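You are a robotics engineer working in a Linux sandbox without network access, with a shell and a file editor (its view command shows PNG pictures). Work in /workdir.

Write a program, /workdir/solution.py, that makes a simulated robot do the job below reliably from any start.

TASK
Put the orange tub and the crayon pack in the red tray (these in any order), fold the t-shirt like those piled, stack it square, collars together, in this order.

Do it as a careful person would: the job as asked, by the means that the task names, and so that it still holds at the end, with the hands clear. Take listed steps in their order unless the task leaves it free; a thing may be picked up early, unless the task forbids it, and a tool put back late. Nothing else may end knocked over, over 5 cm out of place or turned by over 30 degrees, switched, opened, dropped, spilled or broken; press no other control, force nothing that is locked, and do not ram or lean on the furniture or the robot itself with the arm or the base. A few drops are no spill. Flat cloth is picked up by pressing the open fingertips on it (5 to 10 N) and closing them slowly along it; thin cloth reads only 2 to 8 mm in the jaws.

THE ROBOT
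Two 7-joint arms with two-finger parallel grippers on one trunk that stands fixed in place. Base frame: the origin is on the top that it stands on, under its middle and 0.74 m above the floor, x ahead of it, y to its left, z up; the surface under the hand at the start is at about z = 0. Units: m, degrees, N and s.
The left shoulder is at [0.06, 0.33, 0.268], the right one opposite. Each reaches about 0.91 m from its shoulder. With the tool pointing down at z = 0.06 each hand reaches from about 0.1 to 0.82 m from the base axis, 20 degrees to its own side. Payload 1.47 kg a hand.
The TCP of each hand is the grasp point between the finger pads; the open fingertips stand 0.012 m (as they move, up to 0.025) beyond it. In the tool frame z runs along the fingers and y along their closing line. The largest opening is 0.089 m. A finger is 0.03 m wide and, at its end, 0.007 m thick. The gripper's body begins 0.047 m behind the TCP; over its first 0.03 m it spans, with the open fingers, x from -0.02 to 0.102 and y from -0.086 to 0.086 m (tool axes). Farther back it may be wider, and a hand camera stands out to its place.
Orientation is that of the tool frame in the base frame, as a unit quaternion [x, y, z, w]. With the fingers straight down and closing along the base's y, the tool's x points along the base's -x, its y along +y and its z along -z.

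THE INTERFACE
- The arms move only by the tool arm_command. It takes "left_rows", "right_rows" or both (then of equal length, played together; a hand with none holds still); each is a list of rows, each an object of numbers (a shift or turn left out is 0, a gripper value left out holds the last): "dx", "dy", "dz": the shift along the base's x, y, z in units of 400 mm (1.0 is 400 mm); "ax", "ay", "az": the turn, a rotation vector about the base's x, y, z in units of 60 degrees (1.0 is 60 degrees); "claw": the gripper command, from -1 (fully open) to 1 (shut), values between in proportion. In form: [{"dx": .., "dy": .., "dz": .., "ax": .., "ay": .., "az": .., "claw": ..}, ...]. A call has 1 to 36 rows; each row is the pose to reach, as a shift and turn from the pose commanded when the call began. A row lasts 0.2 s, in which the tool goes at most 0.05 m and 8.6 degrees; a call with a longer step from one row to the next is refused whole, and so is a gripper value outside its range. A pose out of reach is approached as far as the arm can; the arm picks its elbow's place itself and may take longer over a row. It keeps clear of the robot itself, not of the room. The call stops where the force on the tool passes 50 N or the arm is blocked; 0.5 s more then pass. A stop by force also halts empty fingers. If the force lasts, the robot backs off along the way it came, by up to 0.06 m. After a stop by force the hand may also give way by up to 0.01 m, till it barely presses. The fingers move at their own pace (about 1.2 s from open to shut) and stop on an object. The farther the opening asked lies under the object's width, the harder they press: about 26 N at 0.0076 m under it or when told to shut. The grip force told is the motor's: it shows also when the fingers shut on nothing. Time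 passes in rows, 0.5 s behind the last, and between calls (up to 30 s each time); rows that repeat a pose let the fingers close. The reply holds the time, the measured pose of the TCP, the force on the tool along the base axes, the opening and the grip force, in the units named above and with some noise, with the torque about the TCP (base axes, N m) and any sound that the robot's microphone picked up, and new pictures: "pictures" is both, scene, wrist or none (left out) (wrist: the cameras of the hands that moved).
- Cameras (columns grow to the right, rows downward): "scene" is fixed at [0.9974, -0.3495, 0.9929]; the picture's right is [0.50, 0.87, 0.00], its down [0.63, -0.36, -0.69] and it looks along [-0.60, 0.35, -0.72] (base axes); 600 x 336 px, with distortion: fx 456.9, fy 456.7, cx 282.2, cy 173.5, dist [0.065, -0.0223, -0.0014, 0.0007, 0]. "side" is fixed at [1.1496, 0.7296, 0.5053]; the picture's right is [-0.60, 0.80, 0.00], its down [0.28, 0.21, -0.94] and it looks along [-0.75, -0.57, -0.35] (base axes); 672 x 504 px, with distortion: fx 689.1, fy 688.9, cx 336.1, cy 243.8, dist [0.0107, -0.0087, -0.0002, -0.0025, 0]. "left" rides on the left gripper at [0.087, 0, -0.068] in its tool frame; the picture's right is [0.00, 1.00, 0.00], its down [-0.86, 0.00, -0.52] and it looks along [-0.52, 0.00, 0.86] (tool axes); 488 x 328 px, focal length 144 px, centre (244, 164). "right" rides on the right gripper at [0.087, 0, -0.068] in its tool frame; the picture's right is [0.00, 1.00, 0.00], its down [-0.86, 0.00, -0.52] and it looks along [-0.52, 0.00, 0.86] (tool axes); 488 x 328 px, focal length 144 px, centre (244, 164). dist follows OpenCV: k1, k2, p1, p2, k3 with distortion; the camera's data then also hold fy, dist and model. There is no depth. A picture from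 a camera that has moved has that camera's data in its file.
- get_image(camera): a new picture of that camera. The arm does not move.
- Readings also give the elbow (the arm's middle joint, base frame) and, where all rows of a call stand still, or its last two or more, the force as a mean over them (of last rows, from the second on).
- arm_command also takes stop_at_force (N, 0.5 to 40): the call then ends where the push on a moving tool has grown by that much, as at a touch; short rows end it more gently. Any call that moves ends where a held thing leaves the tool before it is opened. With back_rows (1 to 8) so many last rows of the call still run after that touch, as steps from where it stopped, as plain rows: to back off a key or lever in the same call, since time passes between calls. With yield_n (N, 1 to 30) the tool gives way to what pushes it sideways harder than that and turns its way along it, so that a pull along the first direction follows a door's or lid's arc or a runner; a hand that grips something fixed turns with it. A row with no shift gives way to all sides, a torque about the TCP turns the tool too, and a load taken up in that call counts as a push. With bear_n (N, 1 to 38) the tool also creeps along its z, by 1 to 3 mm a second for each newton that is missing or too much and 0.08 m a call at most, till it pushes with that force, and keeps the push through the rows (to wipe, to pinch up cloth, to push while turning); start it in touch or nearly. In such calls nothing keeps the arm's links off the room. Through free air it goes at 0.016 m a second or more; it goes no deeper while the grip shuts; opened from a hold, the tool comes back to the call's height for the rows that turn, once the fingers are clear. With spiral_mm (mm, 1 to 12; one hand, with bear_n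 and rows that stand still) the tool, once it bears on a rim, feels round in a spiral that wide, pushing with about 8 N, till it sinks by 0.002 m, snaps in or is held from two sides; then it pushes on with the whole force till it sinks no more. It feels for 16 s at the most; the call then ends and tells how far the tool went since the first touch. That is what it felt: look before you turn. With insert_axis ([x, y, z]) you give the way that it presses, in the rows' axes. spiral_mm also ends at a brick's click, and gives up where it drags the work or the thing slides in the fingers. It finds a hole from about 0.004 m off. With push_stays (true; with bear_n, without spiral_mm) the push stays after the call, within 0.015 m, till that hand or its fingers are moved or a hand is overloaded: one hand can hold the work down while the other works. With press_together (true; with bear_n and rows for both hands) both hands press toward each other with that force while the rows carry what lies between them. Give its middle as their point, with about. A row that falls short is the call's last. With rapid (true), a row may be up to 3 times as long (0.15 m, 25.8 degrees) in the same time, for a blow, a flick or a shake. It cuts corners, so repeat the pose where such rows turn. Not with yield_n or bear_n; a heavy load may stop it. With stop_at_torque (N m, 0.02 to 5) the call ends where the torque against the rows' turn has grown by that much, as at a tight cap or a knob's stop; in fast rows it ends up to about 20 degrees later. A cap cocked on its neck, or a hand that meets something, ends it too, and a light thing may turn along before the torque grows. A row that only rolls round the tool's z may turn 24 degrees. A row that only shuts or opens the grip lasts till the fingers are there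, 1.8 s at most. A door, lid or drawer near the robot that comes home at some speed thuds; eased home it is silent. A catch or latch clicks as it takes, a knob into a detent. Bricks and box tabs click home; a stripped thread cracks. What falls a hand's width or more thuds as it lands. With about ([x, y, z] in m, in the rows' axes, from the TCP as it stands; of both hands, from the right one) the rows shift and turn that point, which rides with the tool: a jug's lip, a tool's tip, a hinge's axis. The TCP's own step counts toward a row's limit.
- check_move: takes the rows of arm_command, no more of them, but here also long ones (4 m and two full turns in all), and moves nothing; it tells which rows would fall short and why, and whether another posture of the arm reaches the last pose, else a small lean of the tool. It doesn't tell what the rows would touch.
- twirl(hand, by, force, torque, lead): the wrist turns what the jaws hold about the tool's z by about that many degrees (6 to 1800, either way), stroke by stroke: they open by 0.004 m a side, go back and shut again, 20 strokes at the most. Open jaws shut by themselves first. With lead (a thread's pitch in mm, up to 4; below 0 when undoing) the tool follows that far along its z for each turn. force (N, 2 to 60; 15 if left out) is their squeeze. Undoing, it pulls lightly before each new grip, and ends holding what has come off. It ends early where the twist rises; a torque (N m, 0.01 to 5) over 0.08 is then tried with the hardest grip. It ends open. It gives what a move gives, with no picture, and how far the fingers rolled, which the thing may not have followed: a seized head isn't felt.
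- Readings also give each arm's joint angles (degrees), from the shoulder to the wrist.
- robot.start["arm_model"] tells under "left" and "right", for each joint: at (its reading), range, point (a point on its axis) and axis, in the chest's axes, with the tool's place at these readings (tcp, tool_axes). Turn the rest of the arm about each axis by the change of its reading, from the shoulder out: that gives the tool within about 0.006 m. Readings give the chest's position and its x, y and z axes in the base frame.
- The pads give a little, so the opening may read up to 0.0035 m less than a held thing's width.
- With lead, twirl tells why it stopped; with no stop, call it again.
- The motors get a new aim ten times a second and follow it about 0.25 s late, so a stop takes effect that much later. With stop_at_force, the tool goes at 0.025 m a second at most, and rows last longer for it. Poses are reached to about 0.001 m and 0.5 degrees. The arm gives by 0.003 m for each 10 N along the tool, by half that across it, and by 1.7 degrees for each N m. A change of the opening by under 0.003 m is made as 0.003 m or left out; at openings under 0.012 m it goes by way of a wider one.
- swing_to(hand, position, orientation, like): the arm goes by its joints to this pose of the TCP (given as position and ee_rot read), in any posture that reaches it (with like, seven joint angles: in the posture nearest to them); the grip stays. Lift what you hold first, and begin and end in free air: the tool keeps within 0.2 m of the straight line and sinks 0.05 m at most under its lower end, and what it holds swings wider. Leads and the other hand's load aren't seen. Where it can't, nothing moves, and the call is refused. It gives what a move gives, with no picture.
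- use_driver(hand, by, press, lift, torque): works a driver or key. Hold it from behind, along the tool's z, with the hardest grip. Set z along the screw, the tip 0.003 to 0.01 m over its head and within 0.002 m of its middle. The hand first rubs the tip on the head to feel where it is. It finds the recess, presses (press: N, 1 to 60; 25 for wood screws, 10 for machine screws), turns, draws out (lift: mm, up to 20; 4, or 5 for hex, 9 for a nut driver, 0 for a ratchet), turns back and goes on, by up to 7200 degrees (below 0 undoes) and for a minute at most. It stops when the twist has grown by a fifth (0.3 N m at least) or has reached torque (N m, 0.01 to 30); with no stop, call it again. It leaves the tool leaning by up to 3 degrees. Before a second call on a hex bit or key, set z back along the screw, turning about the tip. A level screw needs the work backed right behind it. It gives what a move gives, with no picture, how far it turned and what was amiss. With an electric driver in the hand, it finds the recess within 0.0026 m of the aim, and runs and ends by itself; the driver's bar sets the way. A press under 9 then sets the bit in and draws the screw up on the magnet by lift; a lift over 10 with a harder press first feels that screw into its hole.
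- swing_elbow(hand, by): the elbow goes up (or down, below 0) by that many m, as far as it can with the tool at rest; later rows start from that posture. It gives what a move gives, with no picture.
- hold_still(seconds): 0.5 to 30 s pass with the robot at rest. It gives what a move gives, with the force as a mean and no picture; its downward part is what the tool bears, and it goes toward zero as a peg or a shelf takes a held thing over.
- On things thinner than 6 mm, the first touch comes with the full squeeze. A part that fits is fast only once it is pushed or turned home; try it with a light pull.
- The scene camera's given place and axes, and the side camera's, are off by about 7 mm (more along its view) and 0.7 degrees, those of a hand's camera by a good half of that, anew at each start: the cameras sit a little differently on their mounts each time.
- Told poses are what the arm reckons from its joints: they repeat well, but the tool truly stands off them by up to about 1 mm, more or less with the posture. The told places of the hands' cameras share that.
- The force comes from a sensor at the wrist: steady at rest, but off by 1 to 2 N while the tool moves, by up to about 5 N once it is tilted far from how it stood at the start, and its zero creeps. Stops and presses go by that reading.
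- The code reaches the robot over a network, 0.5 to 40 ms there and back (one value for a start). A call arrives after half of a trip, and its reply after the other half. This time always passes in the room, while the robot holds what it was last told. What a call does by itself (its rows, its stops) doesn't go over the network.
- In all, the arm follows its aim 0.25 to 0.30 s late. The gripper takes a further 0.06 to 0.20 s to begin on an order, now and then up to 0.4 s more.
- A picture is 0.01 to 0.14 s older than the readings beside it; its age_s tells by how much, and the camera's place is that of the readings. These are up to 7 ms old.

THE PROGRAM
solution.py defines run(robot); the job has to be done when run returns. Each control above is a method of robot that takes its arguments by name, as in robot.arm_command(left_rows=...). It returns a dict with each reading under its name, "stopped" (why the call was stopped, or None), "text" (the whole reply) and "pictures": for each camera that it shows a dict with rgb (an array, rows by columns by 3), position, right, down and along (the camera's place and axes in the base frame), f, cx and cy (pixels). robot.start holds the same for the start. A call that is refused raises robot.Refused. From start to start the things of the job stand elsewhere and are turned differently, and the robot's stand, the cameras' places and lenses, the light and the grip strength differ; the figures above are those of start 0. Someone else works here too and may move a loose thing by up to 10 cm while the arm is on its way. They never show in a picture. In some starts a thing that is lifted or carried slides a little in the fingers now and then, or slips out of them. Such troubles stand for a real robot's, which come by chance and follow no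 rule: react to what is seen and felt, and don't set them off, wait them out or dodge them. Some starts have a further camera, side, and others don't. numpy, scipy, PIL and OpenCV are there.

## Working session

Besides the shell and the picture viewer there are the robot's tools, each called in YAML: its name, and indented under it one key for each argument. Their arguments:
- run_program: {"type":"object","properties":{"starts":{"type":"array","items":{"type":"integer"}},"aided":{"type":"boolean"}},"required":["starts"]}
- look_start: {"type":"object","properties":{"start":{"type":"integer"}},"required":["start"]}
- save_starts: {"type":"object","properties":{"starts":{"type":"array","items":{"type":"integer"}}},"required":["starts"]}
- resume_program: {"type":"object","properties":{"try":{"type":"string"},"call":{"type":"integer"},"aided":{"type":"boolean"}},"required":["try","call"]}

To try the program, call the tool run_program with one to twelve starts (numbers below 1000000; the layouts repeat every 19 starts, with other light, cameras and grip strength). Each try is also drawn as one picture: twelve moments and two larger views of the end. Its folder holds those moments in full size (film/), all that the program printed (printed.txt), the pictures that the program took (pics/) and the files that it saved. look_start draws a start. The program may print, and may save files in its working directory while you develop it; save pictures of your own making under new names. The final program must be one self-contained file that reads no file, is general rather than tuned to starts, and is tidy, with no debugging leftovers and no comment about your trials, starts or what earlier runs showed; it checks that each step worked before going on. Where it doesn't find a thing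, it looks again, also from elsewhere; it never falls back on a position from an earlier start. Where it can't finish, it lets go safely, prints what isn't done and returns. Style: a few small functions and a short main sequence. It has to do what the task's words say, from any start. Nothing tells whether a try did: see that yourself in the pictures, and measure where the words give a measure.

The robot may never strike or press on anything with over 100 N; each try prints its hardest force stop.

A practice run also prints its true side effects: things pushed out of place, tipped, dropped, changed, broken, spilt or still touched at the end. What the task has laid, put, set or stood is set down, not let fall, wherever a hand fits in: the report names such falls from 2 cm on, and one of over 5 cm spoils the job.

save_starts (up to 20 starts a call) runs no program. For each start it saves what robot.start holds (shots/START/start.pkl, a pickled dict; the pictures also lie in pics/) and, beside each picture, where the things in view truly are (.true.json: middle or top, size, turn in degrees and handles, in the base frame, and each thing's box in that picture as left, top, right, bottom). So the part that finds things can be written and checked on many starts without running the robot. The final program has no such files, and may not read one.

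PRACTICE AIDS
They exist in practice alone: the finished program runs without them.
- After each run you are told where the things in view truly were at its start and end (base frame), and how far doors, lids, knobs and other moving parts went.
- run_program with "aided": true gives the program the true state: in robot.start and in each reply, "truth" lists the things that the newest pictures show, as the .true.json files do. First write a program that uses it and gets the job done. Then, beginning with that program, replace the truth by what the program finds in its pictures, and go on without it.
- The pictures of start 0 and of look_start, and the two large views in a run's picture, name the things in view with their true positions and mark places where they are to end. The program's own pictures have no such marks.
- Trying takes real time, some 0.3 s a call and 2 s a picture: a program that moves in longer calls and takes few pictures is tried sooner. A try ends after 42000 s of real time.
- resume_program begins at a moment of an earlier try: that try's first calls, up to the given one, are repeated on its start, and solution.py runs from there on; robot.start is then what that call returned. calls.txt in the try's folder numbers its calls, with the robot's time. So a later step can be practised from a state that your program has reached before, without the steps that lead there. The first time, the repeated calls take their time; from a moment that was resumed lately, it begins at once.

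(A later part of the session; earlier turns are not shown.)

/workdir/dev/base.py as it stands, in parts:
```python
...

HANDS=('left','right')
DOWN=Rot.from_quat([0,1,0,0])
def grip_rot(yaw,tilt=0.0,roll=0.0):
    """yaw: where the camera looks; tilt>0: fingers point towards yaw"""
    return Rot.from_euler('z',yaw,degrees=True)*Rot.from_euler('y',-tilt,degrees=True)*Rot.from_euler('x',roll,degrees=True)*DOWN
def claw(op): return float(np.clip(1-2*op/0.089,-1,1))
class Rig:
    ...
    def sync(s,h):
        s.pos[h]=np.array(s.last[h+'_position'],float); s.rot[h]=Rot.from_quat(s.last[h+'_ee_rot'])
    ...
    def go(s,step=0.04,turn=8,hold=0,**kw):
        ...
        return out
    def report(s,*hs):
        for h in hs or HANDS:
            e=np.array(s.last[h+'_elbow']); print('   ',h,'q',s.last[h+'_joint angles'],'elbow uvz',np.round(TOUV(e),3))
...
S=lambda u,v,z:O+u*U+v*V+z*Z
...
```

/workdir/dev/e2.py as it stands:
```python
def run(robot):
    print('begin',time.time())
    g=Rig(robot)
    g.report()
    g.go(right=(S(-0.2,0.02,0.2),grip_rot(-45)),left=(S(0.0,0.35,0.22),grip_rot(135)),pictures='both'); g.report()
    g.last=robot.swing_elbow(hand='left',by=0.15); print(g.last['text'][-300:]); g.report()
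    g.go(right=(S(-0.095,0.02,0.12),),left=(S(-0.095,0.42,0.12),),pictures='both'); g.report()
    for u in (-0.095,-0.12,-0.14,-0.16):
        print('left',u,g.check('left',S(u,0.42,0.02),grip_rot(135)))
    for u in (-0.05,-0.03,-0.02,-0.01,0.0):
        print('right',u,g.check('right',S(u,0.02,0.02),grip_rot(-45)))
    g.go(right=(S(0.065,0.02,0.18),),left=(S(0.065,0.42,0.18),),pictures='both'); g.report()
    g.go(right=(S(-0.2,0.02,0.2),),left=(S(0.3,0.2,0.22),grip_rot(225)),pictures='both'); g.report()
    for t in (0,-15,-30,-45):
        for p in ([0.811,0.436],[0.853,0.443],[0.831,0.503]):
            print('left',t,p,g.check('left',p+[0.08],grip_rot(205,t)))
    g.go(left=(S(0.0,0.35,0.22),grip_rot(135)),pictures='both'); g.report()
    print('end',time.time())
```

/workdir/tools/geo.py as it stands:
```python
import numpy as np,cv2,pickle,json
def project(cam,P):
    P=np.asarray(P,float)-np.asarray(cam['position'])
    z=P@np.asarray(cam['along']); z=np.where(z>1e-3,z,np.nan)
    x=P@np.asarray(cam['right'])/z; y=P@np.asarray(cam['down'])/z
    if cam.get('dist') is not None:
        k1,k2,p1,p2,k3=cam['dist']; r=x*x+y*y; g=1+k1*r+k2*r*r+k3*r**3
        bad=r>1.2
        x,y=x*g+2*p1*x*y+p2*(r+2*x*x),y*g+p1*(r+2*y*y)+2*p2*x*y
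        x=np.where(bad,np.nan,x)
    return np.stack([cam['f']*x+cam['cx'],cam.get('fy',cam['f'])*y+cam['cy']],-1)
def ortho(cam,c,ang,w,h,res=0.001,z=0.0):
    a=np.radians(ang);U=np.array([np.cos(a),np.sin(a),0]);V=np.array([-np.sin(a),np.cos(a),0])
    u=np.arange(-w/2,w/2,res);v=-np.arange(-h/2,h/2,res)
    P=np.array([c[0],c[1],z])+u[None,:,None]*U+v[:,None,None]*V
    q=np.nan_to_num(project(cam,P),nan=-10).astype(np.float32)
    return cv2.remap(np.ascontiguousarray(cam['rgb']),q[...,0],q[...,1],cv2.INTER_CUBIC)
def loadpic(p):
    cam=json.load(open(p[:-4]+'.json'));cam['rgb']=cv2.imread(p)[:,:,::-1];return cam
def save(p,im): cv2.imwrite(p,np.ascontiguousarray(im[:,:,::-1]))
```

```bash
cd /workdir; grep -v '^left -\|^left 0 ' runs/003_start16/printed.txt | cut -c1-260; grep 'begin\|end ' runs/003_start1/printed.txt
```

```text
begin 1798407055.8271139
    left q [-53.7, -26.9, 29.0, 128.6, 13.1, 75.7, 149.3] elbow uvz [-0.361  0.472  0.55 ]
    right q [33.5, 11.8, 9.2, 87.1, -1.9, 81.2, -137.2] elbow uvz [-0.632  0.031  0.544]
[1] t=3.1 (8.0s) left at [0.3795, 0.4227, 0.2453] err 30.6 F [0.0, -0.1, 0.0] op 0.089 g 0.1 stop None
[1] t=3.1 (8.0s) right at [0.4608, 0.0326, 0.2359] err 36.0 F [-0.1, 0.0, -0.1] op 0.089 g 0.0 stop None
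    left q [-147.2, -115.8, 30.9, 128.8, 72.2, 151.0, 175.3] elbow uvz [-0.188  0.24   0.181]
    right q [36.0, 13.4, 6.8, 99.0, -1.5, 67.8, -105.2] elbow uvz [-0.623  0.033  0.541]
rce: [0.0, 0.2, -0.1]
right_torque: [-0.04, 0.0, 0.0]
right_opening: 0.089
right_grasp_force: 0.0
right_joint angles: [35.9, 13.4, 6.8, 99.0, -1.5, 67.8, -105.2]
right_elbow: [0.1521, -0.2549, 0.5409]
chest position: [-0.0, -0.0, 0.268]
chest axes: [[1.0, 0.0, 0.0], [0.0, 1.0, 0.0], [0.0, 0.0, 1.0]]
    left q [-147.2, -115.7, 30.9, 128.8, 72.1, 151.0, 175.3] elbow uvz [-0.188  0.24   0.182]
    right q [35.9, 13.4, 6.8, 99.0, -1.5, 67.8, -105.2] elbow uvz [-0.623  0.033  0.541]
[2] t=4.7 (4.4s) left at [0.3641, 0.4196, 0.2333] err 162.2 F [0.2, 0.0, 0.1] op 0.089 g 0.1 stop None
[2] t=4.7 (4.4s) right at [0.4662, 0.0382, 0.227] err 145.4 F [0.3, 0.1, -0.5] op 0.089 g 0.1 stop None
    left q [-141.1, -115.7, 35.0, 133.2, 69.8, 146.8, 175.3] elbow uvz [-0.214  0.233  0.18 ]
    right q [36.1, 15.3, 6.8, 97.9, -1.7, 67.1, -105.0] elbow uvz [-0.614  0.031  0.537]
right -0.05 right hand would fall short: row 1 (row 1: the arm would meet the other arm; short by 0.252 m and 13.0 degrees; another posture of the arm reaches the last pose)
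right -0.03 right hand would fall short: row 1 (row 1: the arm would meet the other arm; short by 0.264 m and 13.0 degrees; another posture of the arm reaches the last pose)
right -0.02 right hand would fall short: row 1 (row 1: the arm would meet the other arm; short by 0.27 m and 13.0 degrees; another posture of the arm reaches the last pose)
right -0.01 right hand would fall short: row 1 (row 1: the arm would meet the other arm; short by 0.277 m and 13.0 degrees; no clear posture reaches the last pose from here; it does with the tool turned by [11.0, -11.0, 0.0] degrees about the base axes)
right 0.0 right hand would fall short: row 1 (row 1: the arm would meet the other arm; short by 0.283 m and 13.0 degrees; no clear posture reaches the last pose from here; it does with the tool turned by [30.0, 0.0, 0.0] degrees about the base axes)
[3] t=5.5 (2.6s) left at [0.3649, 0.4314, 0.2259] err 87.1 F [0.2, 0.0, 0.0] op 0.089 g 0.0 stop None
[3] t=5.5 (2.6s) right at [0.4668, 0.0386, 0.2268] err 262.0 F [-0.1, -0.1, 0.1] op 0.089 g 0.0 stop None
    left q [-141.1, -115.7, 37.2, 133.8, 71.3, 145.1, 175.3] elbow uvz [-0.212  0.234  0.179]
    right q [36.1, 15.4, 6.8, 97.7, -1.8, 67.0, -105.0] elbow uvz [-0.613  0.031  0.537]
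[4] t=6.2 (2.9s) left at [0.3657, 0.4319, 0.2266] err 331.4 F [0.0, -0.2, 0.0] op 0.089 g 0.1 stop None
[4] t=6.2 (2.9s) right at [0.4667, 0.0388, 0.2256] err 26.7 F [0.0, 0.2, 0.0] op 0.089 g 0.2 stop None
    left q [-141.2, -115.6, 37.2, 133.6, 71.3, 145.0, 175.4] elbow uvz [-0.212  0.234  0.179]
    right q [36.1, 15.5, 6.8, 97.9, -1.8, 66.9, -105.0] elbow uvz [-0.613  0.031  0.537]
[5] t=7.0 (2.0s) left at [0.3653, 0.433, 0.2268] err 24.2 F [0.1, -0.1, -0.1] op 0.089 g 0.0 stop None
    left q [-141.4, -115.5, 37.2, 133.6, 71.3, 145.0, 175.7] elbow uvz [-0.212  0.234  0.179]
    right q [36.1, 15.5, 6.8, 97.9, -1.8, 66.9, -105.0] elbow uvz [-0.613  0.031  0.537]
end 1798407084.400911
begin 1798407056.9016886
left -0.095 left hand would fall short: row 1 (row 1: joint 2, 7 at its end (1 is at the shoulder); short by 0.199 m and 49.0 degrees; another posture of the arm reaches the last pose)
left -0.12 left hand would fall short: row 1 (row 1: joint 2, 7 at its end (1 is at the shoulder); short by 0.211 m and 49.0 degrees; another posture of the arm reaches the last pose)
left -0.14 left hand would fall short: row 1 (row 1: joint 2, 7 at its end (1 is at the shoulder); short by 0.222 m and 49.0 degrees; another posture of the arm reaches the last pose)
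left -0.16 left hand would fall short: row 1 (row 1: joint 2, 7 at its end (1 is at the shoulder); short by 0.233 m and 49.0 degrees; another posture of the arm reaches the last pose)
left 0 [0.811, 0.436] left hand would fall short: row 1 (row 1: joint 2, 7 at its end (1 is at the shoulder); short by 0.463 m and 117.0 degrees; no clear posture reaches the last pose from here; it does with the tool turned by [13.0, -27.0, 0.0] degrees about the base axes)
left 0 [0.853, 0.443] left hand would fall short: row 1 (row 1: joint 2, 7 at its end (1 is at the shoulder); short by 0.503 m and 117.0 degrees; no clear posture reaches the last pose from here)
left 0 [0.831, 0.503] left hand would fall short: row 1 (row 1: joint 2, 7 at its end (1 is at the shoulder); short by 0.481 m and 117.0 degrees; no clear posture reaches the last pose from here)
left -15 [0.811, 0.436] left hand would fall short: row 1 (row 1: joint 2, 7 at its end (1 is at the shoulder); short by 0.463 m and 117.0 degrees; another posture of the arm reaches the last pose)
left -15 [0.853, 0.443] left hand would fall short: row 1 (row 1: joint 2, 7 at its end (1 is at the shoulder); short by 0.503 m and 117.0 degrees; no clear posture reaches the last pose from here; it does with the tool turned by [13.0, -27.0, 0.0] degrees about the base axes)
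left -15 [0.831, 0.503] left hand would fall short: row 1 (row 1: joint 2, 7 at its end (1 is at the shoulder); short by 0.481 m and 117.0 degrees; no clear posture reaches the last pose from here; it does with the tool turned by [13.0, -27.0, 0.0] degrees about the base axes)
left -30 [0.811, 0.436] left hand would fall short: row 1 (row 1: joint 2, 7 at its end (1 is at the shoulder); short by 0.463 m and 119.0 degrees; another posture of the arm reaches the last pose)
left -30 [0.853, 0.443] left hand would fall short: row 1 (row 1: joint 2, 7 at its end (1 is at the shoulder); short by 0.503 m and 119.0 degrees; another posture of the arm reaches the last pose)
left -30 [0.831, 0.503] left hand would fall short: row 1 (row 1: joint 2, 7 at its end (1 is at the shoulder); short by 0.481 m and 119.0 degrees; another posture of the arm reaches the last pose)
left -45 [0.811, 0.436] left hand would fall short: row 1 (row 1: joint 2, 7 at its end (1 is at the shoulder); short by 0.463 m and 122.0 degrees; another posture of the arm reaches the last pose)
left -45 [0.853, 0.443] left hand would fall short: row 1 (row 1: joint 2, 7 at its end (1 is at the shoulder); short by 0.503 m and 122.0 degrees; another posture of the arm reaches the last pose)
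left -45 [0.831, 0.503] left hand would fall short: row 1 (row 1: joint 2, 7 at its end (1 is at the shoulder); short by 0.481 m and 122.0 degrees; another posture of the arm reaches the last pose)
end 1798407087.9588263
```

```bash
cd /workdir; python3 - <<'E'
s=open('dev/base.py').read()
s=s.replace("HANDS=('left','right')\n","""HANDS=('left','right')
def print(*a):
    with open('log.txt','a') as f: f.write(' '.join(str(x) for x in a)+'\\n')
SHOULDER={'left':np.array([0.06,0.33]),'right':np.array([0.06,-0.33])}
""",1)
s=s.replace("    def report(s,*hs):","""    def swing(s,h,p,yaw):
        d=np.array(p[:2])-SHOULDER[h]; a=np.degrees(np.arctan2(d[1],d[0])); sg=-1 if h=='left' else 1
        q7=(-180-sg*(yaw-a)+180)%360-180
        s.last=s.robot.swing_to(hand=h,position=[float(x) for x in p],orientation=[float(x) for x in grip_rot(yaw).as_quat()],like=[float(x) for x in (sg*a,-15,0,125,0,70,q7)]); s.n+=1
        s.sync(h); print('swing',s.last['clock'],s.last['stopped']); s.report(h)
    def report(s,*hs):""",1)
open('dev/base.py','w').write(s)
s=open('dev/e2.py').read()
s=s.replace("""    g.go(right=(S(-0.2,0.02,0.2),grip_rot(-45)),left=(S(0.0,0.35,0.22),grip_rot(135)),pictures='both'); g.report()
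    g.last=robot.swing_elbow(hand='left',by=0.15); print(g.last['text'][-300:]); g.report()
""","""    g.swing('right',S(-0.3,0.02,0.25),-45); g.swing('left',S(0.05,0.35,0.28),135)
""")
open('dev/e2.py','w').write(s)
E
cat dev/base.py dev/e2.py > solution.py
```

```text
(no output)
```

run_program:
  starts: [16,1,0,4]
  aided: true

```text
start 16: the program ran to its end; ended at 18 s after 27 calls; force stops 0; side effects: none; picture: runs/004_start16/film.png
truly, at the start (base frame, m): orange tub middle [0.386, 0.076, 0.021], turned 36.0 degrees; odds tray top [0.156, 0.085, 0.004], turned 135.0 degrees; crayon pack middle [0.228, -0.122, 0.011], turned -128.0 degrees; blue t-shirt middle [0.452, 0.326, 0.002], its own corners (two of the hem, then the upper outer ends) [[0.498, 0.045, 0.002], [0.733, 0.28, 0.002], [0.549, 0.586, 0.003], [0.192, 0.229, 0.003]], the middle of its top edge [0.308, 0.47, 0.002], 100% lying open; red tray middle [0.156, 0.085, 0.015], turned 135.0 degrees
truly, at the end (base frame, m): orange tub middle [0.386, 0.076, 0.021], turned 36.0 degrees; odds tray top [0.156, 0.085, 0.004], turned 135.0 degrees; crayon pack middle [0.228, -0.122, 0.011], turned -128.0 degrees; blue t-shirt middle [0.452, 0.326, 0.002], its own corners (two of the hem, then the upper outer ends) [[0.498, 0.045, 0.002], [0.733, 0.28, 0.002], [0.549, 0.586, 0.003], [0.192, 0.229, 0.003]], the middle of its top edge [0.308, 0.47, 0.002], 100% lying open; red tray middle [0.156, 0.085, 0.015], turned 135.0 degrees

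start 1: the program ran to its end; ended at 18 s after 27 calls; force stops 0; side effects: none; picture: runs/004_start1/film.png
truly, at the start (base frame, m): orange tub middle [0.369, 0.062, 0.021], turned -66.0 degrees; odds tray top [0.156, 0.085, 0.004], turned 135.0 degrees; crayon pack middle [0.093, -0.078, 0.011], turned -64.0 degrees; blue t-shirt middle [0.452, 0.326, 0.002], its own corners (two of the hem, then the upper outer ends) [[0.498, 0.045, 0.002], [0.733, 0.28, 0.002], [0.549, 0.586, 0.003], [0.192, 0.229, 0.003]], the middle of its top edge [0.308, 0.47, 0.002], 100% lying open; folded blue t-shirt middle [0.787, 0.526, 0.031], turned 15.0 degrees; folded blue t-shirt middle [0.79, 0.534, 0.01], turned 12.0 degrees
truly, at the end (base frame, m): orange tub middle [0.369, 0.062, 0.021], turned -66.0 degrees; odds tray top [0.156, 0.085, 0.004], turned 135.0 degrees; crayon pack middle [0.093, -0.078, 0.011], turned -64.0 degrees; blue t-shirt middle [0.452, 0.326, 0.002], its own corners (two of the hem, then the upper outer ends) [[0.498, 0.045, 0.002], [0.733, 0.28, 0.002], [0.549, 0.586, 0.003], [0.192, 0.229, 0.003]], the middle of its top edge [0.308, 0.47, 0.002], 100% lying open; red tray middle [0.156, 0.085, 0.015], turned 135.0 degrees

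start 0: the program ran to its end; ended at 15 s after 27 calls; force stops 0; side effects: none; picture: runs/004_start0/film.png
truly, at the start (base frame, m): orange tub middle [0.47, 0.014, 0.021], turned 41.0 degrees; odds tray top [0.156, 0.085, 0.004], turned 135.0 degrees; crayon pack middle [0.232, -0.11, 0.011], turned -89.0 degrees; blue t-shirt middle [0.452, 0.326, 0.002], its own corners (two of the hem, then the upper outer ends) [[0.498, 0.045, 0.002], [0.733, 0.28, 0.002], [0.549, 0.586, 0.003], [0.192, 0.229, 0.003]], the middle of its top edge [0.308, 0.47, 0.002], 100% lying open; red tray middle [0.156, 0.085, 0.015], turned 135.0 degrees
truly, at the end (base frame, m): orange tub middle [0.47, 0.014, 0.021], turned 41.0 degrees; odds tray top [0.156, 0.085, 0.004], turned 135.0 degrees; crayon pack middle [0.232, -0.11, 0.011], turned -89.0 degrees; blue t-shirt middle [0.452, 0.326, 0.002], its own corners (two of the hem, then the upper outer ends) [[0.498, 0.045, 0.002], [0.733, 0.28, 0.002], [0.549, 0.586, 0.003], [0.192, 0.229, 0.003]], the middle of its top edge [0.308, 0.47, 0.002], 100% lying open; red tray middle [0.156, 0.085, 0.015], turned 135.0 degrees

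start 4: the program ran to its end; ended at 15 s after 27 calls; force stops 0; side effects: none; picture: runs/004_start4/film.png
truly, at the start (base frame, m): orange tub middle [0.258, -0.052, 0.021], turned 13.0 degrees; odds tray top [0.156, 0.085, 0.004], turned 135.0 degrees; crayon pack middle [0.137, -0.093, 0.011], turned 145.0 degrees; blue t-shirt middle [0.42, 0.321, 0.002], its own corners (two of the hem, then the upper outer ends) [[0.474, 0.041, 0.002], [0.702, 0.283, 0.002], [0.51, 0.583, 0.003], [0.163, 0.216, 0.003]], the middle of its top edge [0.272, 0.46, 0.002], 100% lying open; red tray middle [0.156, 0.085, 0.015], turned 135.0 degrees
truly, at the end (base frame, m): orange tub middle [0.258, -0.052, 0.021], turned 13.0 degrees; odds tray top [0.156, 0.085, 0.004], turned 135.0 degrees; crayon pack middle [0.137, -0.093, 0.011], turned 145.0 degrees; blue t-shirt middle [0.42, 0.321, 0.002], its own corners (two of the hem, then the upper outer ends) [[0.474, 0.041, 0.002], [0.702, 0.283, 0.002], [0.51, 0.583, 0.003], [0.163, 0.216, 0.003]], the middle of its top edge [0.272, 0.46, 0.002], 100% lying open; red tray middle [0.156, 0.085, 0.015], turned 135.0 degrees
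```

```bash
cd /workdir; cat runs/004_start16/log.txt | cut -c1-230; grep 'begin\|^end ' runs/004*/log.txt; grep -A1 swing runs/004*/log.txt | grep ' q '
```

```text
begin 1798407140.0777755
    left q [-53.7, -26.9, 29.0, 128.6, 13.1, 75.7, 149.3] elbow uvz [-0.361  0.472  0.55 ]
    right q [33.5, 11.8, 9.2, 87.1, -1.9, 81.2, -137.2] elbow uvz [-0.632  0.031  0.544]
swing 1.6 None
    right q [33.2, -6.3, 8.2, 120.2, 1.0, 65.9, -94.0] elbow uvz [-0.72   0.048  0.565]
swing 6.5 None
    left q [-17.3, -22.6, -1.0, 130.5, -0.5, 71.9, -62.9] elbow uvz [-0.33   0.542  0.559]
[3] t=9.2 (7.1s) left at [0.2519, 0.3919, 0.1198] err 0.7 F [0.1, -0.1, 0.4] op 0.089 g 0.1 stop None
[3] t=9.2 (7.1s) right at [0.5344, 0.1098, 0.1216] err 1.6 F [0.1, 0.1, 0.0] op 0.089 g 0.1 stop None
    left q [-17.6, -54.0, -0.4, 176.1, -0.5, 57.8, -62.3] elbow uvz [-0.457  0.607  0.483]
    right q [37.0, 41.0, 8.4, 76.4, -6.2, 63.0, -88.9] elbow uvz [-0.511  0.02   0.455]
left -0.095 every row is in reach
left -0.12 every row is in reach
left -0.14 left hand would fall short: row 1 (row 1: joint 2, 4 at its end (1 is at the shoulder); short by 0.025 m and 0.0 degrees; another posture of the arm reaches the last pose)
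left -0.16 left hand would fall short: row 1 (row 1: joint 2, 4 at its end (1 is at the shoulder); short by 0.044 m and 0.0 degrees; another posture of the arm reaches the last pose)
right -0.05 every row is in reach
right -0.03 every row is in reach
right -0.02 every row is in reach
right -0.01 right hand would fall short: row 1 (row 1: the arm is stretched; short by 0.011 m and 0.0 degrees; no clear posture reaches the last pose from here; it does with the tool turned by [11.0, -11.0, 0.0] degrees about the 
right 0.0 right hand would fall short: row 1 (row 1: the arm is stretched; short by 0.024 m and 0.0 degrees; no clear posture reaches the last pose from here; it does with the tool turned by [30.0, 0.0, 0.0] degrees about the base
[4] t=10.7 (4.2s) left at [0.3195, 0.4604, 0.156] err 68.0 F [-0.2, -0.3, 0.0] op 0.089 g 0.0 stop None
[4] t=10.7 (4.2s) right at [0.5809, 0.1563, 0.1463] err 99.7 F [0.0, 0.0, -0.4] op 0.089 g 0.2 stop None
    left q [-20.9, -31.3, -5.7, 157.9, -3.8, 53.2, -68.3] elbow uvz [-0.37   0.56   0.546]
    right q [41.8, 70.3, 7.1, 20.1, -6.5, 89.7, -90.9] elbow uvz [-0.448  0.034  0.318]
[5] t=14.5 (11.8s) left at [0.6859, 0.5162, 0.2202] err 0.4 F [0.0, -0.1, 0.0] op 0.089 g 0.3 stop None
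[5] t=14.5 (11.8s) right at [0.4587, 0.0359, 0.1991] err 1.7 F [0.3, 0.5, 0.1] op 0.089 g 0.1 stop None
    left q [-15.2, 39.2, -2.3, 62.7, 1.7, 78.1, 27.1] elbow uvz [-0.078  0.401  0.462]
    right q [32.6, 15.2, 11.0, 102.9, -3.2, 62.2, -90.2] elbow uvz [-0.615  0.028  0.537]
left 0 [0.811, 0.436] left hand would fall short: row 1 (row 1: the arm is stretched; short by 0.078 m and 8.0 degrees; no clear posture reaches the last pose from here; it does with the tool turned by [13.0, -27.0, 0.0] degrees a
left 0 [0.853, 0.443] left hand would fall short: row 1 (row 1: the arm is stretched; short by 0.138 m and 12.0 degrees; no clear posture reaches the last pose from here)
left 0 [0.831, 0.503] left hand would fall short: row 1 (row 1: the arm is stretched; short by 0.116 m and 12.0 degrees; no clear posture reaches the last pose from here; it does with the tool turned by [13.0, -27.0, 0.0] degrees 
left -15 [0.811, 0.436] every row is in reach
left -15 [0.853, 0.443] left hand would fall short: row 1 (row 1: the arm is stretched; short by 0.044 m and 5.0 degrees; no clear posture reaches the last pose from here; it does with the tool turned by [13.0, -27.0, 0.0] degrees
left -15 [0.831, 0.503] left hand would fall short: row 1 (row 1: the arm is stretched; short by 0.012 m and 1.0 degrees; no clear posture reaches the last pose from here; it does with the tool turned by [6.0, -14.0, 0.0] degrees 
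left -30 [0.811, 0.436] every row is in reach
left -30 [0.853, 0.443] every row is in reach
left -30 [0.831, 0.503] every row is in reach
left -45 [0.811, 0.436] every row is in reach
left -45 [0.853, 0.443] every row is in reach
left -45 [0.831, 0.503] every row is in reach
[6] t=17.7 (8.0s) left at [0.3677, 0.4097, 0.2201] err 0.4 F [0.1, -0.1, 0.1] op 0.089 g 0.2 stop None
    left q [-15.5, -29.9, 0.8, 146.1, 0.6, 63.6, -60.6] elbow uvz [-0.363  0.56   0.548]
    right q [32.6, 15.2, 11.0, 102.9, -3.2, 62.2, -90.3] elbow uvz [-0.615  0.028  0.537]
end 1798407190.9322612
runs/004_start0/log.txt:begin 1798407140.494966
runs/004_start0/log.txt:end 1798407178.5499687
runs/004_start1/log.txt:begin 1798407140.3364465
runs/004_start1/log.txt:end 1798407186.0757802
runs/004_start16/log.txt:begin 1798407140.0777755
runs/004_start16/log.txt:end 1798407190.9322612
runs/004_start4/log.txt:begin 1798407142.9573889
runs/004_start4/log.txt:end 1798407178.6337495
runs/004_start0/log.txt-    right q [39.9, -6.1, 1.9, 120.1, 0.1, 66.0, -93.3] elbow uvz [-0.72   0.044  0.565]
runs/004_start0/log.txt-    left q [-17.4, -22.6, -1.0, 130.6, -0.5, 71.9, -63.1] elbow uvz [-0.33   0.542  0.559]
runs/004_start1/log.txt-    right q [40.0, -6.1, 1.8, 120.1, 0.2, 66.0, -93.1] elbow uvz [-0.72   0.045  0.565]
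runs/004_start1/log.txt-    left q [-17.9, -22.7, -0.4, 130.8, -0.3, 71.7, -63.4] elbow uvz [-0.332  0.541  0.559]
runs/004_start16/log.txt-    right q [33.2, -6.3, 8.2, 120.2, 1.0, 65.9, -94.0] elbow uvz [-0.72   0.048  0.565]
runs/004_start16/log.txt-    left q [-17.3, -22.6, -1.0, 130.5, -0.5, 71.9, -62.9] elbow uvz [-0.33   0.542  0.559]
runs/004_start4/log.txt-    right q [35.3, -6.1, 6.2, 120.0, 0.8, 66.1, -93.7] elbow uvz [-0.719  0.047  0.565]
runs/004_start4/log.txt-    left q [-17.3, -22.2, -1.2, 130.3, -0.2, 72.1, -63.2] elbow uvz [-0.33   0.541  0.559]
```

```bash
cd /workdir; python3 - <<'E'
import sys;sys.path.insert(0,'tools')
from geo import *
def bal(rgb):
    f=cv2.GaussianBlur(rgb,(0,0),0.7).astype(np.float32)
    hsv=cv2.cvtColor(f/255,cv2.COLOR_RGB2HSV)
    pale=hsv[...,1]<0.3
    pale&=hsv[...,2]>np.percentile(hsv[...,2][pale],60)
    w=np.median(f[pale],0)
    return cv2.cvtColor(f/w*0.7,cv2.COLOR_RGB2HSV),w
for i in range(19):
    s=pickle.load(open(f'shots/{i}/start.pkl','rb'))
    for c in ('right','left'):
        hsv,w=bal(s['pictures'][c]['rgb']); o=f'{i} {c[0]} {w.astype(int)}'
        for t in json.load(open(f'shots/{i}/pics/000_{c}.true.json'))['things']:
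            if 'box' in t and t['name'] in('orange tub','crayon pack','red tray','blue t-shirt'):
                l,tp,r,b=t['box']; x=hsv[max(tp,0):b,max(l,0):r].reshape(-1,3); x=x[x[:,1]>0.4]
                if len(x)>60:
                    h=(x[:,0]+60)%360-60; o+=f" | {t['name'][:4]} h{np.percentile(h,[10,50,90]).round().astype(int)} s{np.median(x[:,1]):.2f}"
        if c=='right' or i<3: print(o)
E
```

```text
0 r [187 184 174] | oran h[22 24 25] s0.60 | blue h[220 221 222] s0.50
0 l [191 186 172] | oran h[21 24 26] s0.67 | cray h[48 50 55] s0.77 | blue h[219 220 221] s0.55 | red  h[5 7 8] s0.62
1 r [188 194 190] | oran h[26 27 29] s0.53 | blue h[217 218 219] s0.52
1 l [179 180 172] | oran h[22 27 30] s0.70 | blue h[218 219 220] s0.54
2 r [168 164 157] | oran h[22 23 23] s0.54 | blue h[219 220 221] s0.53 | red  h[5 6 7] s0.61
2 l [159 164 159] | oran h[22 25 27] s0.72 | cray h[47 50 51] s0.70 | blue h[219 219 220] s0.55 | red  h[6 7 7] s0.64
3 r [162 163 157] | oran h[25 27 28] s0.52 | cray h[52 54 55] s0.73 | blue h[218 218 220] s0.53
4 r [199 193 184] | oran h[26 27 28] s0.51 | blue h[217 218 219] s0.51 | red  h[6 7 8] s0.58
5 r [160 159 155] | oran h[25 27 28] s0.59 | cray h[49 50 51] s0.74 | blue h[219 219 221] s0.53
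6 r [155 163 159] | oran h[22 23 24] s0.61 | cray h[52 52 53] s0.61 | blue h[220 220 221] s0.55
7 r [162 153 143] | cray h[53 55 55] s0.66 | blue h[220 220 221] s0.55
8 r [149 154 150] | oran h[21 22 23] s0.60 | cray h[51 53 54] s0.77 | blue h[220 221 222] s0.56
9 r [167 161 149] | oran h[25 26 26] s0.56 | blue h[218 219 220] s0.52
10 r [215 214 200] | oran h[26 27 28] s0.51 | cray h[53 56 56] s0.72 | blue h[218 219 220] s0.50
11 r [167 167 160] | cray h[53 55 56] s0.69 | blue h[219 220 221] s0.53
12 r [170 170 163] | oran h[25 27 28] s0.56 | cray h[51 53 55] s0.74 | blue h[218 218 219] s0.52
13 r [133 134 123] | blue h[221 222 223] s0.56
14 r [160 163 165] | oran h[21 24 25] s0.56 | blue h[218 219 220] s0.53
15 r [172 174 170] | oran h[20 21 22] s0.54 | cray h[52 53 54] s0.71 | blue h[219 220 222] s0.54
16 r [155 152 142] | oran h[22 23 23] s0.51 | blue h[220 221 221] s0.55
17 r [165 166 160] | oran h[20 24 29] s0.57 | cray h[54 55 56] s0.60 | blue h[217 218 219] s0.54
18 r [151 152 144] | cray h[54 55 56] s0.65 | blue h[219 220 221] s0.54
```

```bash
cd /workdir; cat > dev/p0_head.py <<'E'
"""Put the tub and the crayon pack in the tray, fold the t-shirt and stack it on its pile."""
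from dataclasses import dataclass

import cv2
import numpy as np
from scipy.optimize import least_squares
from scipy.spatial.transform import Rotation

# The robot (m, degrees).
HANDS = ("left", "right")
SHOULDER = {"left": np.array([0.06, 0.33]), "right": np.array([0.06, -0.33])}
POSTS = (SHOULDER["left"], SHOULDER["right"], np.zeros(2))  # both columns and the trunk
OPEN = 0.089
TIP = 0.025  # shut fingertips beyond the TCP
CAMERA_IN_TOOL = np.array([0.087, 0.0, -0.068])
REACH = (0.21, 0.695)  # of an upright hand at the table, from its shoulder

# The things: length, width and height, and the range of their hue.
SIZE = {"tub": (0.044, 0.044, 0.042), "pack": (0.07, 0.04, 0.022), "tray": (0.17, 0.11, 0.03)}
HUE = {"tray": (-15, 13), "tub": (16, 36), "pack": (42, 64), "cloth": (200, 240)}


class Trouble(Exception):
    """A step did not work out."""


def heading(degrees):
    return np.array([np.cos(np.radians(degrees)), np.sin(np.radians(degrees))])


def bearing(vector):
    return float(np.degrees(np.arctan2(vector[1], vector[0])))


def wrap(degrees, period=360):
    return (degrees + period / 2) % period - period / 2


def distance(a, b):
    return float(np.linalg.norm(np.asarray(a)[:2] - np.asarray(b)[:2]))

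E
cat > dev/p1_motion.py <<'E'

# ---------------------------------------------------------------- motion

def pose(xy, z, yaw, tilt=0.0, roll=0.0):
    """A hand's pose as six numbers. The camera looks towards yaw; tilt swings the fingertips
    that way too, roll swings them to the left of it."""
    return np.array([xy[0], xy[1], z, yaw, tilt, roll], float)


def rotation(p):
    return Rotation.from_euler("ZYX", [p[3], -p[4], p[5]], degrees=True) * Rotation.from_quat([0, 1, 0, 0])


def wrist_yaw(hand, xy, yaw):
    """The same yaw, counted so that the last joint stays inside its range."""
    middle = bearing(np.asarray(xy) - SHOULDER[hand]) + (180 if hand == "left" else -180)
    return middle + wrap(yaw - middle)


class Arms:
    """Moves the hands to absolute poses and keeps the newest readings."""

    def __init__(self, robot):
        self.robot, self.reply = robot, robot.start
        self.at = {hand: self.measured(hand) for hand in HANDS}

    def measured(self, hand):
        turn = Rotation.from_quat(self.reply[hand + "_ee_rot"]) * Rotation.from_quat([0, 1, 0, 0]).inv()
        yaw, pitch, roll = turn.as_euler("ZYX", degrees=True)
        x, y, z = self.reply[hand + "_position"]
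        return pose((x, y), z, wrist_yaw(hand, (x, y), yaw), -pitch, roll)

    def opening(self, hand):
        return self.reply[hand + "_opening"]

    def row(self, hand, p, opening=None):
        shift = (p[:3] - self.at[hand][:3]) / 0.4
        turn = (rotation(p) * rotation(self.at[hand]).inv()).as_rotvec(degrees=True) / 60
        row = dict(zip(("dx", "dy", "dz", "ax", "ay", "az"), map(float, [*shift, *turn])))
        if opening is not None:
            row["claw"] = float(np.clip(1 - 2 * opening / OPEN, -1, 1))
        return row

    def play(self, paths, openings, **options):
        """Runs one pose and one opening a row. True if nothing stopped it and the hands arrived."""
        for first in range(0, len(openings), 36):
            part = slice(first, first + 36)
            rows = {hand + "_rows": [self.row(hand, *step) for step in zip(path[part], openings[part])]
                    for hand, path in paths.items()}
            self.reply = self.robot.arm_command(**rows, **options)
            arrived = not self.reply["stopped"]
            for hand, path in paths.items():
                self.at[hand] = path[part][-1].copy()
                miss = np.linalg.norm(self.at[hand][:3] - self.reply[hand + "_position"])
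                if self.reply["stopped"] or "bear_n" in options or miss > 0.01:
                    self.at[hand] = self.measured(hand)
                arrived &= miss < 0.02
            if not arrived:
                return False
        return True

    def move(self, *stops, step=0.045, turn=8.0, opening=None, rest=0, **options):
        """Goes through the stops, each a dict of poses by hand, on straight lines."""
        paths = {hand: [self.at[hand]] for hand in stops[0]}
        for stop in stops:
            legs = {hand: stop[hand] - path[-1] for hand, path in paths.items()}
            count = max(max(np.linalg.norm(leg[:3]) / step, np.linalg.norm(leg[3:]) / turn) for leg in legs.values())
            count = max(1, int(np.ceil(count)))
            for hand, path in paths.items():
                path.extend(np.linspace(path[-1], stop[hand], count + 1)[1:])
        paths = {hand: path[1:] + path[-1:] * rest for hand, path in paths.items()}
        return self.play(paths, [opening] * len(next(iter(paths.values()))), **options)

    def jaws(self, hands, *openings, **options):
        return self.play({hand: [self.at[hand]] * len(openings) for hand in hands}, openings, **options)

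    def raised(self, hand, z):
        p = self.at[hand].copy()
        p[2] = max(p[2], z)
        return p

    def swing(self, hand, p):
        """Goes to the pose by the joints, into the posture with the elbow up and off the wall."""
        side, way = (-1 if hand == "left" else 1), bearing(p[:2] - SHOULDER[hand])
        like = [side * way, -15, 0, 125, 0, 70, wrap(180 - side * (p[3] - way))]
        self.reply = self.robot.swing_to(hand=hand, position=p[:3].tolist(), like=[float(q) for q in like],
                                         orientation=rotation(p).as_quat().tolist())
        self.at[hand] = self.measured(hand)

    def picture(self, camera):
        return self.robot.get_image(camera=camera)["pictures"][camera]

E
cat > dev/p2_vision.py <<'E'

# ---------------------------------------------------------------- vision

def project(cam, points):
    rays = np.asarray(points, float) - cam["position"]
    depth = np.maximum(rays @ cam["along"], 1e-3)
    return np.stack([cam["f"] * (rays @ cam["right"]) / depth + cam["cx"],
                     cam["f"] * (rays @ cam["down"]) / depth + cam["cy"]], -1)


def on_level(cam, pixels, z):
    """Where the pixels' rays meet the level z; far away for those that don't."""
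    x, y = ((np.asarray(pixels, float) - [cam["cx"], cam["cy"]]) / cam["f"]).T
    rays = np.asarray(cam["along"]) + np.multiply.outer(x, cam["right"]) + np.multiply.outer(y, cam["down"])
    length = (cam["position"][2] - z) / np.maximum(-rays[..., 2], 1e-3)
    return cam["position"][:2] + rays[..., :2] * length[..., None]


def colours(cam):
    """Hue, saturation and value, with the pale table top taken as grey of value 0.7."""
    rgb = cv2.GaussianBlur(np.asarray(cam["rgb"], np.float32) / 255, (0, 0), 0.7)
    _, saturation, value = cv2.split(cv2.cvtColor(rgb, cv2.COLOR_RGB2HSV))
    pale = saturation <= max(0.3, np.percentile(saturation, 5))
    pale &= value >= np.percentile(value[pale], 60)
    return cv2.split(cv2.cvtColor(0.7 * rgb / np.median(rgb[pale], 0), cv2.COLOR_RGB2HSV))


def colour_mask(cam, name):
    hue, saturation, value = colours(cam)
    low, high = HUE[name]
    mask = ((hue - low) % 360 < high - low) & (saturation > (0.25 if name == "cloth" else 0.4)) & (value > 0.17)
    return cv2.morphologyEx(mask.astype(np.uint8), cv2.MORPH_OPEN, np.ones((2, 2), np.uint8), anchor=(0, 0))


@dataclass
class Thing:
    xy: np.ndarray
    yaw: float  # of its length
    size: tuple
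    misfit: float = 0.0
    round: bool = False

    def outline(self):
        along, across = heading(self.yaw) * self.size[0] / 2, heading(self.yaw + 90) * self.size[1] / 2
        if self.round:
            return self.xy + heading(np.arange(0, 360, 15)).T * self.size[0] / 2
        return self.xy + np.array([along + across, along - across, -along - across, across - along])

    def depth_of(self, xy):
        """How far the point lies inside the outline (below 0: outside)."""
        return cv2.pointPolygonTest(np.float32(self.outline() * 1000), tuple(np.multiply(xy, 1000.0)), True) / 1000


def fit_solid(cam, pixels, size, is_round):
    """Places a box or an upright cylinder on the table so that its silhouette is the pixels' hull."""
    ways = heading(np.arange(0, 360, 10))
    seen = (pixels @ ways).max(0) + 0.5
    guess = on_level(cam, pixels.mean(0), size[2] * 0.7)
    scale = np.linalg.norm(np.append(guess, size[2]) - cam["position"]) / cam["f"]

    def misses(x):
        outline = Thing(x[:2], x[2], size, round=is_round).outline()
        corners = [(*xy, z) for xy in outline for z in (0.002, size[2])]
        return ((project(cam, corners) @ ways).max(0) - seen) * scale

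    fits = [least_squares(misses, [*guess, yaw], x_scale=[0.01, 0.01, 20], loss="soft_l1", f_scale=0.002, max_nfev=25)
            for yaw in ([0] if is_round else [0, 60, 120])]
    best = min(fits, key=lambda fit: fit.cost)
    return Thing(best.x[:2], best.x[2], size, float(np.sqrt(np.mean(best.fun ** 2))), is_round)


def find_solid(cam, name):
    """The tub, the pack or the tray in a hand's picture, or None."""
    mask, size = colour_mask(cam, name), SIZE[name]
    count, labels = cv2.connectedComponents(cv2.dilate(mask, np.ones((5, 5), np.uint8)))
    shapes = [(size, name == "tub")]
    if name != "tray":
        shapes.append(((size[0], size[2], size[1]), False))  # fallen on its side
    found = []
    for label in range(1, count):
        pixels = np.argwhere((labels == label) & (mask > 0))[:, ::-1]
        spread = on_level(cam, pixels, size[2])
        cut = pixels.min() < 1 or (pixels.max(0) > np.array(mask.shape[::-1]) - 2).any()
        if len(pixels) < 30 or cut or distance(spread.mean(0), cam["position"]) > 0.55:
            continue
        if 0.5 * size[1] < np.ptp(spread, axis=0).max() < 3 * size[0]:
            for rank, shape in enumerate(shapes):
                thing = fit_solid(cam, cv2.convexHull(np.int32(pixels))[:, 0].astype(float), *shape)
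                found.append((thing.misfit + 0.001 * rank, thing))
    best = min(found, key=lambda entry: entry[0], default=(1, None))
    return best[1] if best[0] < 0.004 + 0.03 * size[0] else None


def view_pose(hand, xy, height, yaw, tilt=-15.0):
    """The pose that puts the hand's camera at that height over xy."""
    p = pose(xy, height, yaw, tilt)
    p[:3] -= rotation(p).apply(CAMERA_IN_TOOL)
    p[3] = wrist_yaw(hand, p[:2], yaw)
    return p

E
cat > dev/p3_tray.py <<'E'

# ---------------------------------------------------------------- into the tray

TRAY_VIEWS = (((0.27, 0.03), -45), ((0.22, -0.08), -135), ((0.40, 0.10), -45), ((0.25, 0.15), -10))


def survey(arms):
    """Finds the tray, the tub and the pack with the right hand's camera, from more places if need be."""
    things = {}
    for xy, yaw in TRAY_VIEWS:
        arms.move({"right": arms.raised("right", 0.12)}, {"right": view_pose("right", xy, 0.36, yaw)},
                  opening=OPEN, rest=1)
        cam = arms.picture("right")
        for name in SIZE:
            things[name] = things.get(name) or find_solid(cam, name)
        if all(things.values()):
            return things
    raise Trouble("not found: " + ", ".join(name for name, thing in things.items() if not thing))


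def post_clearance(xy, yaw):
    """How far the hand's body and its camera keep from the robot's columns and trunk."""
    parts = [xy - 0.10 * heading(yaw), xy + 0.05 * heading(yaw), xy + 0.07 * heading(yaw + 90), xy + 0.07 * heading(yaw - 90)]
    return min(distance(part, post) for part in parts for post in POSTS) - 0.075


def grasp_yaw(thing, others, now):
    """The yaw of the right hand that leaves most room round its fingers, with little turning."""
    def merit(yaw):
        fingers = [thing.xy + side * (thing.size[1] / 2 + 0.02) * heading(yaw + 90) + edge * heading(yaw)
                   for side in (-1, 1) for edge in (-0.015, 0.015)]
        room = min(-other.depth_of(finger) for other in others for finger in fingers)
        at_joint_end = abs(wrap(yaw - bearing(thing.xy - SHOULDER["right"]))) < 15
        return min(room, 0.025) + 3 * min(post_clearance(thing.xy, yaw), 0.035) - abs(yaw - now) * 3e-5 - at_joint_end

    yaws = np.arange(0, 360, 15) if thing.round else thing.yaw + np.array([0, 180])
    return max((wrist_yaw("right", thing.xy, yaw) for yaw in yaws), key=merit)


def pick_up(arms, name, things):
    """Takes the thing with the right hand. Gives the height of the grip, or None if it isn't held."""
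    thing, others = things[name], [other for key, other in things.items() if key != name]
    for _ in range(4):
        yaw = grasp_yaw(thing, others, arms.at["right"][3])
        arms.move({"right": pose(thing.xy, 0.09, yaw)}, opening=OPEN, rest=1)
        thing, before = find_solid(arms.picture("right"), name), thing
        if thing is None:
            return None
        if distance(thing.xy, before.xy) < 0.015 and (thing.round or abs(wrap(thing.yaw - yaw, 180)) < 12):
            break
    else:
        return None
    yaw += 0 if thing.round else wrap(thing.yaw - yaw, 180)
    width, z = thing.size[1], max(0.028, thing.size[2] - 0.008)
    arms.move({"right": pose(thing.xy, z + 0.04, yaw)}, opening=width + 0.024, rest=1)
    again = find_solid(arms.picture("right"), name)
    if again is None or distance(again.xy, thing.xy) > 0.008:
        return None
    if not arms.move({"right": pose(thing.xy, z, yaw)}, step=0.01, stop_at_force=6):
        return None
    arms.jaws(["right"], width - 0.008)
    if arms.opening("right") < width - 0.006 or not arms.move({"right": pose(thing.xy, z + 0.05, yaw)}, step=0.025):
        return None
    return z


def put_in_tray(arms, name, things):
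    """One go at setting the thing down in the free half of the tray."""
    tray, other = things["tray"], things["pack" if name == "tub" else "tub"]
    grip_z = pick_up(arms, name, things)
    if grip_z is not None:
        ends = [tray.xy + side * (0.046 if name == "tub" else 0.036) * heading(tray.yaw) for side in (-1, 1)]
        spot = max(ends, key=lambda end: distance(end, other.xy if tray.depth_of(other.xy) > 0 else things[name].xy))
        yaw = min((wrist_yaw("right", spot, tray.yaw + turn) for turn in (0, 180)),
                  key=lambda yaw: abs(yaw - arms.at["right"][3]))
        if arms.move({"right": pose(spot, grip_z + 0.05, yaw)}, step=0.03):
            arms.move({"right": pose(spot, grip_z - 0.003, yaw)}, step=0.01, stop_at_force=2.5)
    arms.jaws(["right"], things[name].size[1] + 0.016)


def fill_tray(arms):
    for _ in range(9):
        things = survey(arms)
        todo = [name for name in ("tub", "pack") if things["tray"].depth_of(things[name].xy) < 0.015]
        if not todo:
            return things["tray"]
        put_in_tray(arms, todo[0], things)
    raise Trouble("not in the tray: " + ", ".join(todo))

E
cat > dev/dbg.py <<'E'

import time as _t
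def log(*a):
    with open('log.txt','a') as f: f.write(' '.join(str(np.round(x,4).tolist()) if isinstance(x,(np.ndarray,np.floating,float)) else str(x) for x in a)+'\n')
_U=np.array([.7071,.7071]);_V=np.array([-.7071,.7071]);_O=np.array([0.6155,0.1625])
S=lambda u,v:_O+u*_U+v*_V
UV=lambda p:np.array([(np.array(p[:2])-_O)@_U,(np.array(p[:2])-_O)@_V])
class Spy:
    def __init__(s,robot): s.r=robot; s.start=robot.start; s.Refused=robot.Refused; s.n=0; s.truth={}; s.note(robot.start)
    def note(s,o):
        for t in (o.get('truth') or []): s.truth[t['name']]=t
    def __getattr__(s,k):
        def f(**kw):
            t=_t.time(); o=getattr(s.r,k)(**kw); s.n+=1; s.note(o)
            if k in('arm_command','swing_to','hold_still'):
                hs=[h for h in HANDS if h+'_rows' in kw or kw.get('hand')==h]
                log(f"[{s.n}] t={o['clock']} {_t.time()-t:.0f}s",*[f"{h[0].upper()} uv{np.round(UV(o[h+'_position']),3).tolist()} z{o[h+'_position'][2]} F{o[h+'_ft_force']} op{o[h+'_opening']} g{o[h+'_grasp_force']}" for h in hs],(o['stopped'] or '')[:130])
            else: log(f"[{s.n}] {k} {kw.get('camera','')}")
            return o
        return f
def watch(arms,*cams):
    for c in cams or ('scene','side'):
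        if c in arms.robot.start['pictures'] or c in ('scene','left','right'):
            try: arms.picture(c)
            except Exception as e: log('nopic',c)
_fs=find_solid
def find_solid(cam,name):
    t=_fs(cam,name); log('   found',name,t and (np.round(t.xy,4).tolist(),round(float(t.yaw),1),t.size[1],round(t.misfit,4))); return t
E
cat > dev/e3.py <<'E'

def run(robot):
    arms=Arms(Spy(robot))
    arms.swing('right',view_pose('right',(0.33,-0.05),0.36,-45))
    arms.swing('left',view_pose('left',(0.43,0.34),0.42,135))
    arms.picture('left')
    fill_tray(arms)
    arms.move({'right':pose((0.35,-0.1),0.25,-45),'left':view_pose('left',(0.43,0.34),0.42,135)},rest=1)
    arms.picture('left')
    arms.move({'left':view_pose('left',(0.72,0.54),0.33,200,-25)},rest=1)
    arms.picture('left')
    arms.move({'left':view_pose('left',(0.75,0.56),0.25,200,-25)},rest=1)
    arms.picture('left')
E
cat dev/p0*.py dev/p1*.py dev/p2*.py dev/p3*.py dev/dbg.py dev/e3.py > solution.py
python3 - <<'E'
import sys,time;sys.path.insert(0,'/workdir')
import solution as s,pickle,json,numpy as np
s.find_solid=s._fs
for i in range(19):
    st=pickle.load(open(f'shots/{i}/start.pkl','rb'))
    T={}
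    for c in st['pictures']:
        for t in json.load(open(f'shots/{i}/pics/000_{c}.true.json'))['things']: T[t['name']]=t
    o=f'{i}'
    for c in ('right','left'):
      for n,tn in (('tub','orange tub'),('pack','crayon pack')):
        t0=time.time();t=s.find_solid(st['pictures'][c],n)
        if t: o+=f" | {c[0]} {n} {np.round((t.xy-T[tn]['centre'][:2])*1000)} {0 if t.round else s.wrap(t.yaw-T[tn]['yaw'],180):.0f} w{t.size[1]}{'R' if t.round else ''} m{t.misfit*1000:.1f}"
    print(o)
E
rm -f log.txt
```

```text
0 | r tub [-1. -4.] 0 w0.044R m1.5 | l tub [-4. -1.] 0 w0.044R m2.7
1
2 | r tub [ 1. -5.] 0 w0.044R m1.7
3 | r tub [-5.  1.] 0 w0.044R m3.1
4 | r tub [-5. -1.] 0 w0.044R m4.1
5
6 | r pack [-2. -5.] 0 w0.04 m2.4 | l pack [-4. -5.] -4 w0.04 m3.2
7 | r pack [ 6. -4.] 0 w0.04 m3.3
8 | r tub [-8. -6.] 0 w0.044R m1.1 | l pack [-6. -9.] -2 w0.04 m2.1
9 | r tub [-4. -8.] 0 w0.044R m2.0
10 | r tub [2. 2.] 0 w0.044R m2.9 | l pack [  1. -10.] 2 w0.04 m5.3
11 | r pack [ 2. -5.] -1 w0.04 m2.7 | l tub [ 5. -0.] 0 w0.044R m4.4 | l pack [4. 3.] 3 w0.04 m4.8
12
13
14 | l tub [-3. -5.] 0 w0.044R m3.5
15 | r tub [-2. -3.] 0 w0.044R m3.0 | l tub [ -1. -12.] 0 w0.044R m2.6
16 | r tub [-8. -6.] 0 w0.044R m1.8 | l tub [-5. -9.] 0 w0.044R m4.2
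17 | r pack [-7. -9.] 1 w0.04 m3.1 | l pack [ -0. -11.] 1 w0.04 m3.6
18 | r pack [ 4. -5.] -1 w0.04 m3.1 | l pack [ 1. -6.] -0 w0.04 m2.4
```

```bash
cd /workdir; python3 - <<'E'
s=open('dev/p2_vision.py').read()
s=s.replace("return cv2.morphologyEx(mask.astype(np.uint8), cv2.MORPH_OPEN, np.ones((2, 2), np.uint8), anchor=(0, 0))","return cv2.medianBlur(mask.astype(np.uint8), 3)")
open('dev/p2_vision.py','w').write(s)
E
cat dev/p0*.py dev/p1*.py dev/p2*.py dev/p3*.py dev/dbg.py dev/e3.py > solution.py
python3 - <<'E'
import sys,time;sys.path.insert(0,'/workdir')
import solution as s,pickle,json,numpy as np,cv2
tiles=[]
for i in range(19):
    st=pickle.load(open(f'shots/{i}/start.pkl','rb'))
    cam=st['pictures']['right']
    for t in json.load(open(f'shots/{i}/pics/000_right.true.json'))['things']:
        n={'orange tub':'tub','crayon pack':'pack'}.get(t['name'])
        if not n: continue
        l,tp,r,b=t['box']; cx,cy=(l+r)//2,(tp+b)//2
        im=cv2.resize(cam['rgb'],None,fx=4,fy=4,interpolation=cv2.INTER_NEAREST)
        m=cv2.resize(s.colour_mask(cam,n),None,fx=4,fy=4,interpolation=cv2.INTER_NEAREST)
        cv2.drawContours(im,cv2.findContours(m,0,1)[0],-1,(0,255,0),1)
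        th=s.Thing(np.array(t['centre'][:2]),t['yaw'],t['size'],round=n=='tub')
        q=s.project(cam,[(*xy,z) for xy in th.outline() for z in (0,t['size'][2])])
        cv2.polylines(im,[cv2.convexHull(np.int32((q+0.5)*4))],True,(255,0,255),1)
        im=cv2.copyMakeBorder(im,120,120,120,120,0)
        tiles.append(im[cy*4:cy*4+240,cx*4:cx*4+240])
tiles=tiles[:21]
cv2.imwrite('out/a.png',np.vstack([np.hstack(tiles[i:i+7]) for i in (0,7,14)])[:,:,::-1])
E
```

```text
Traceback (most recent call last):
  File "<stdin>", line 10, in <module>
KeyError: 'box'
```

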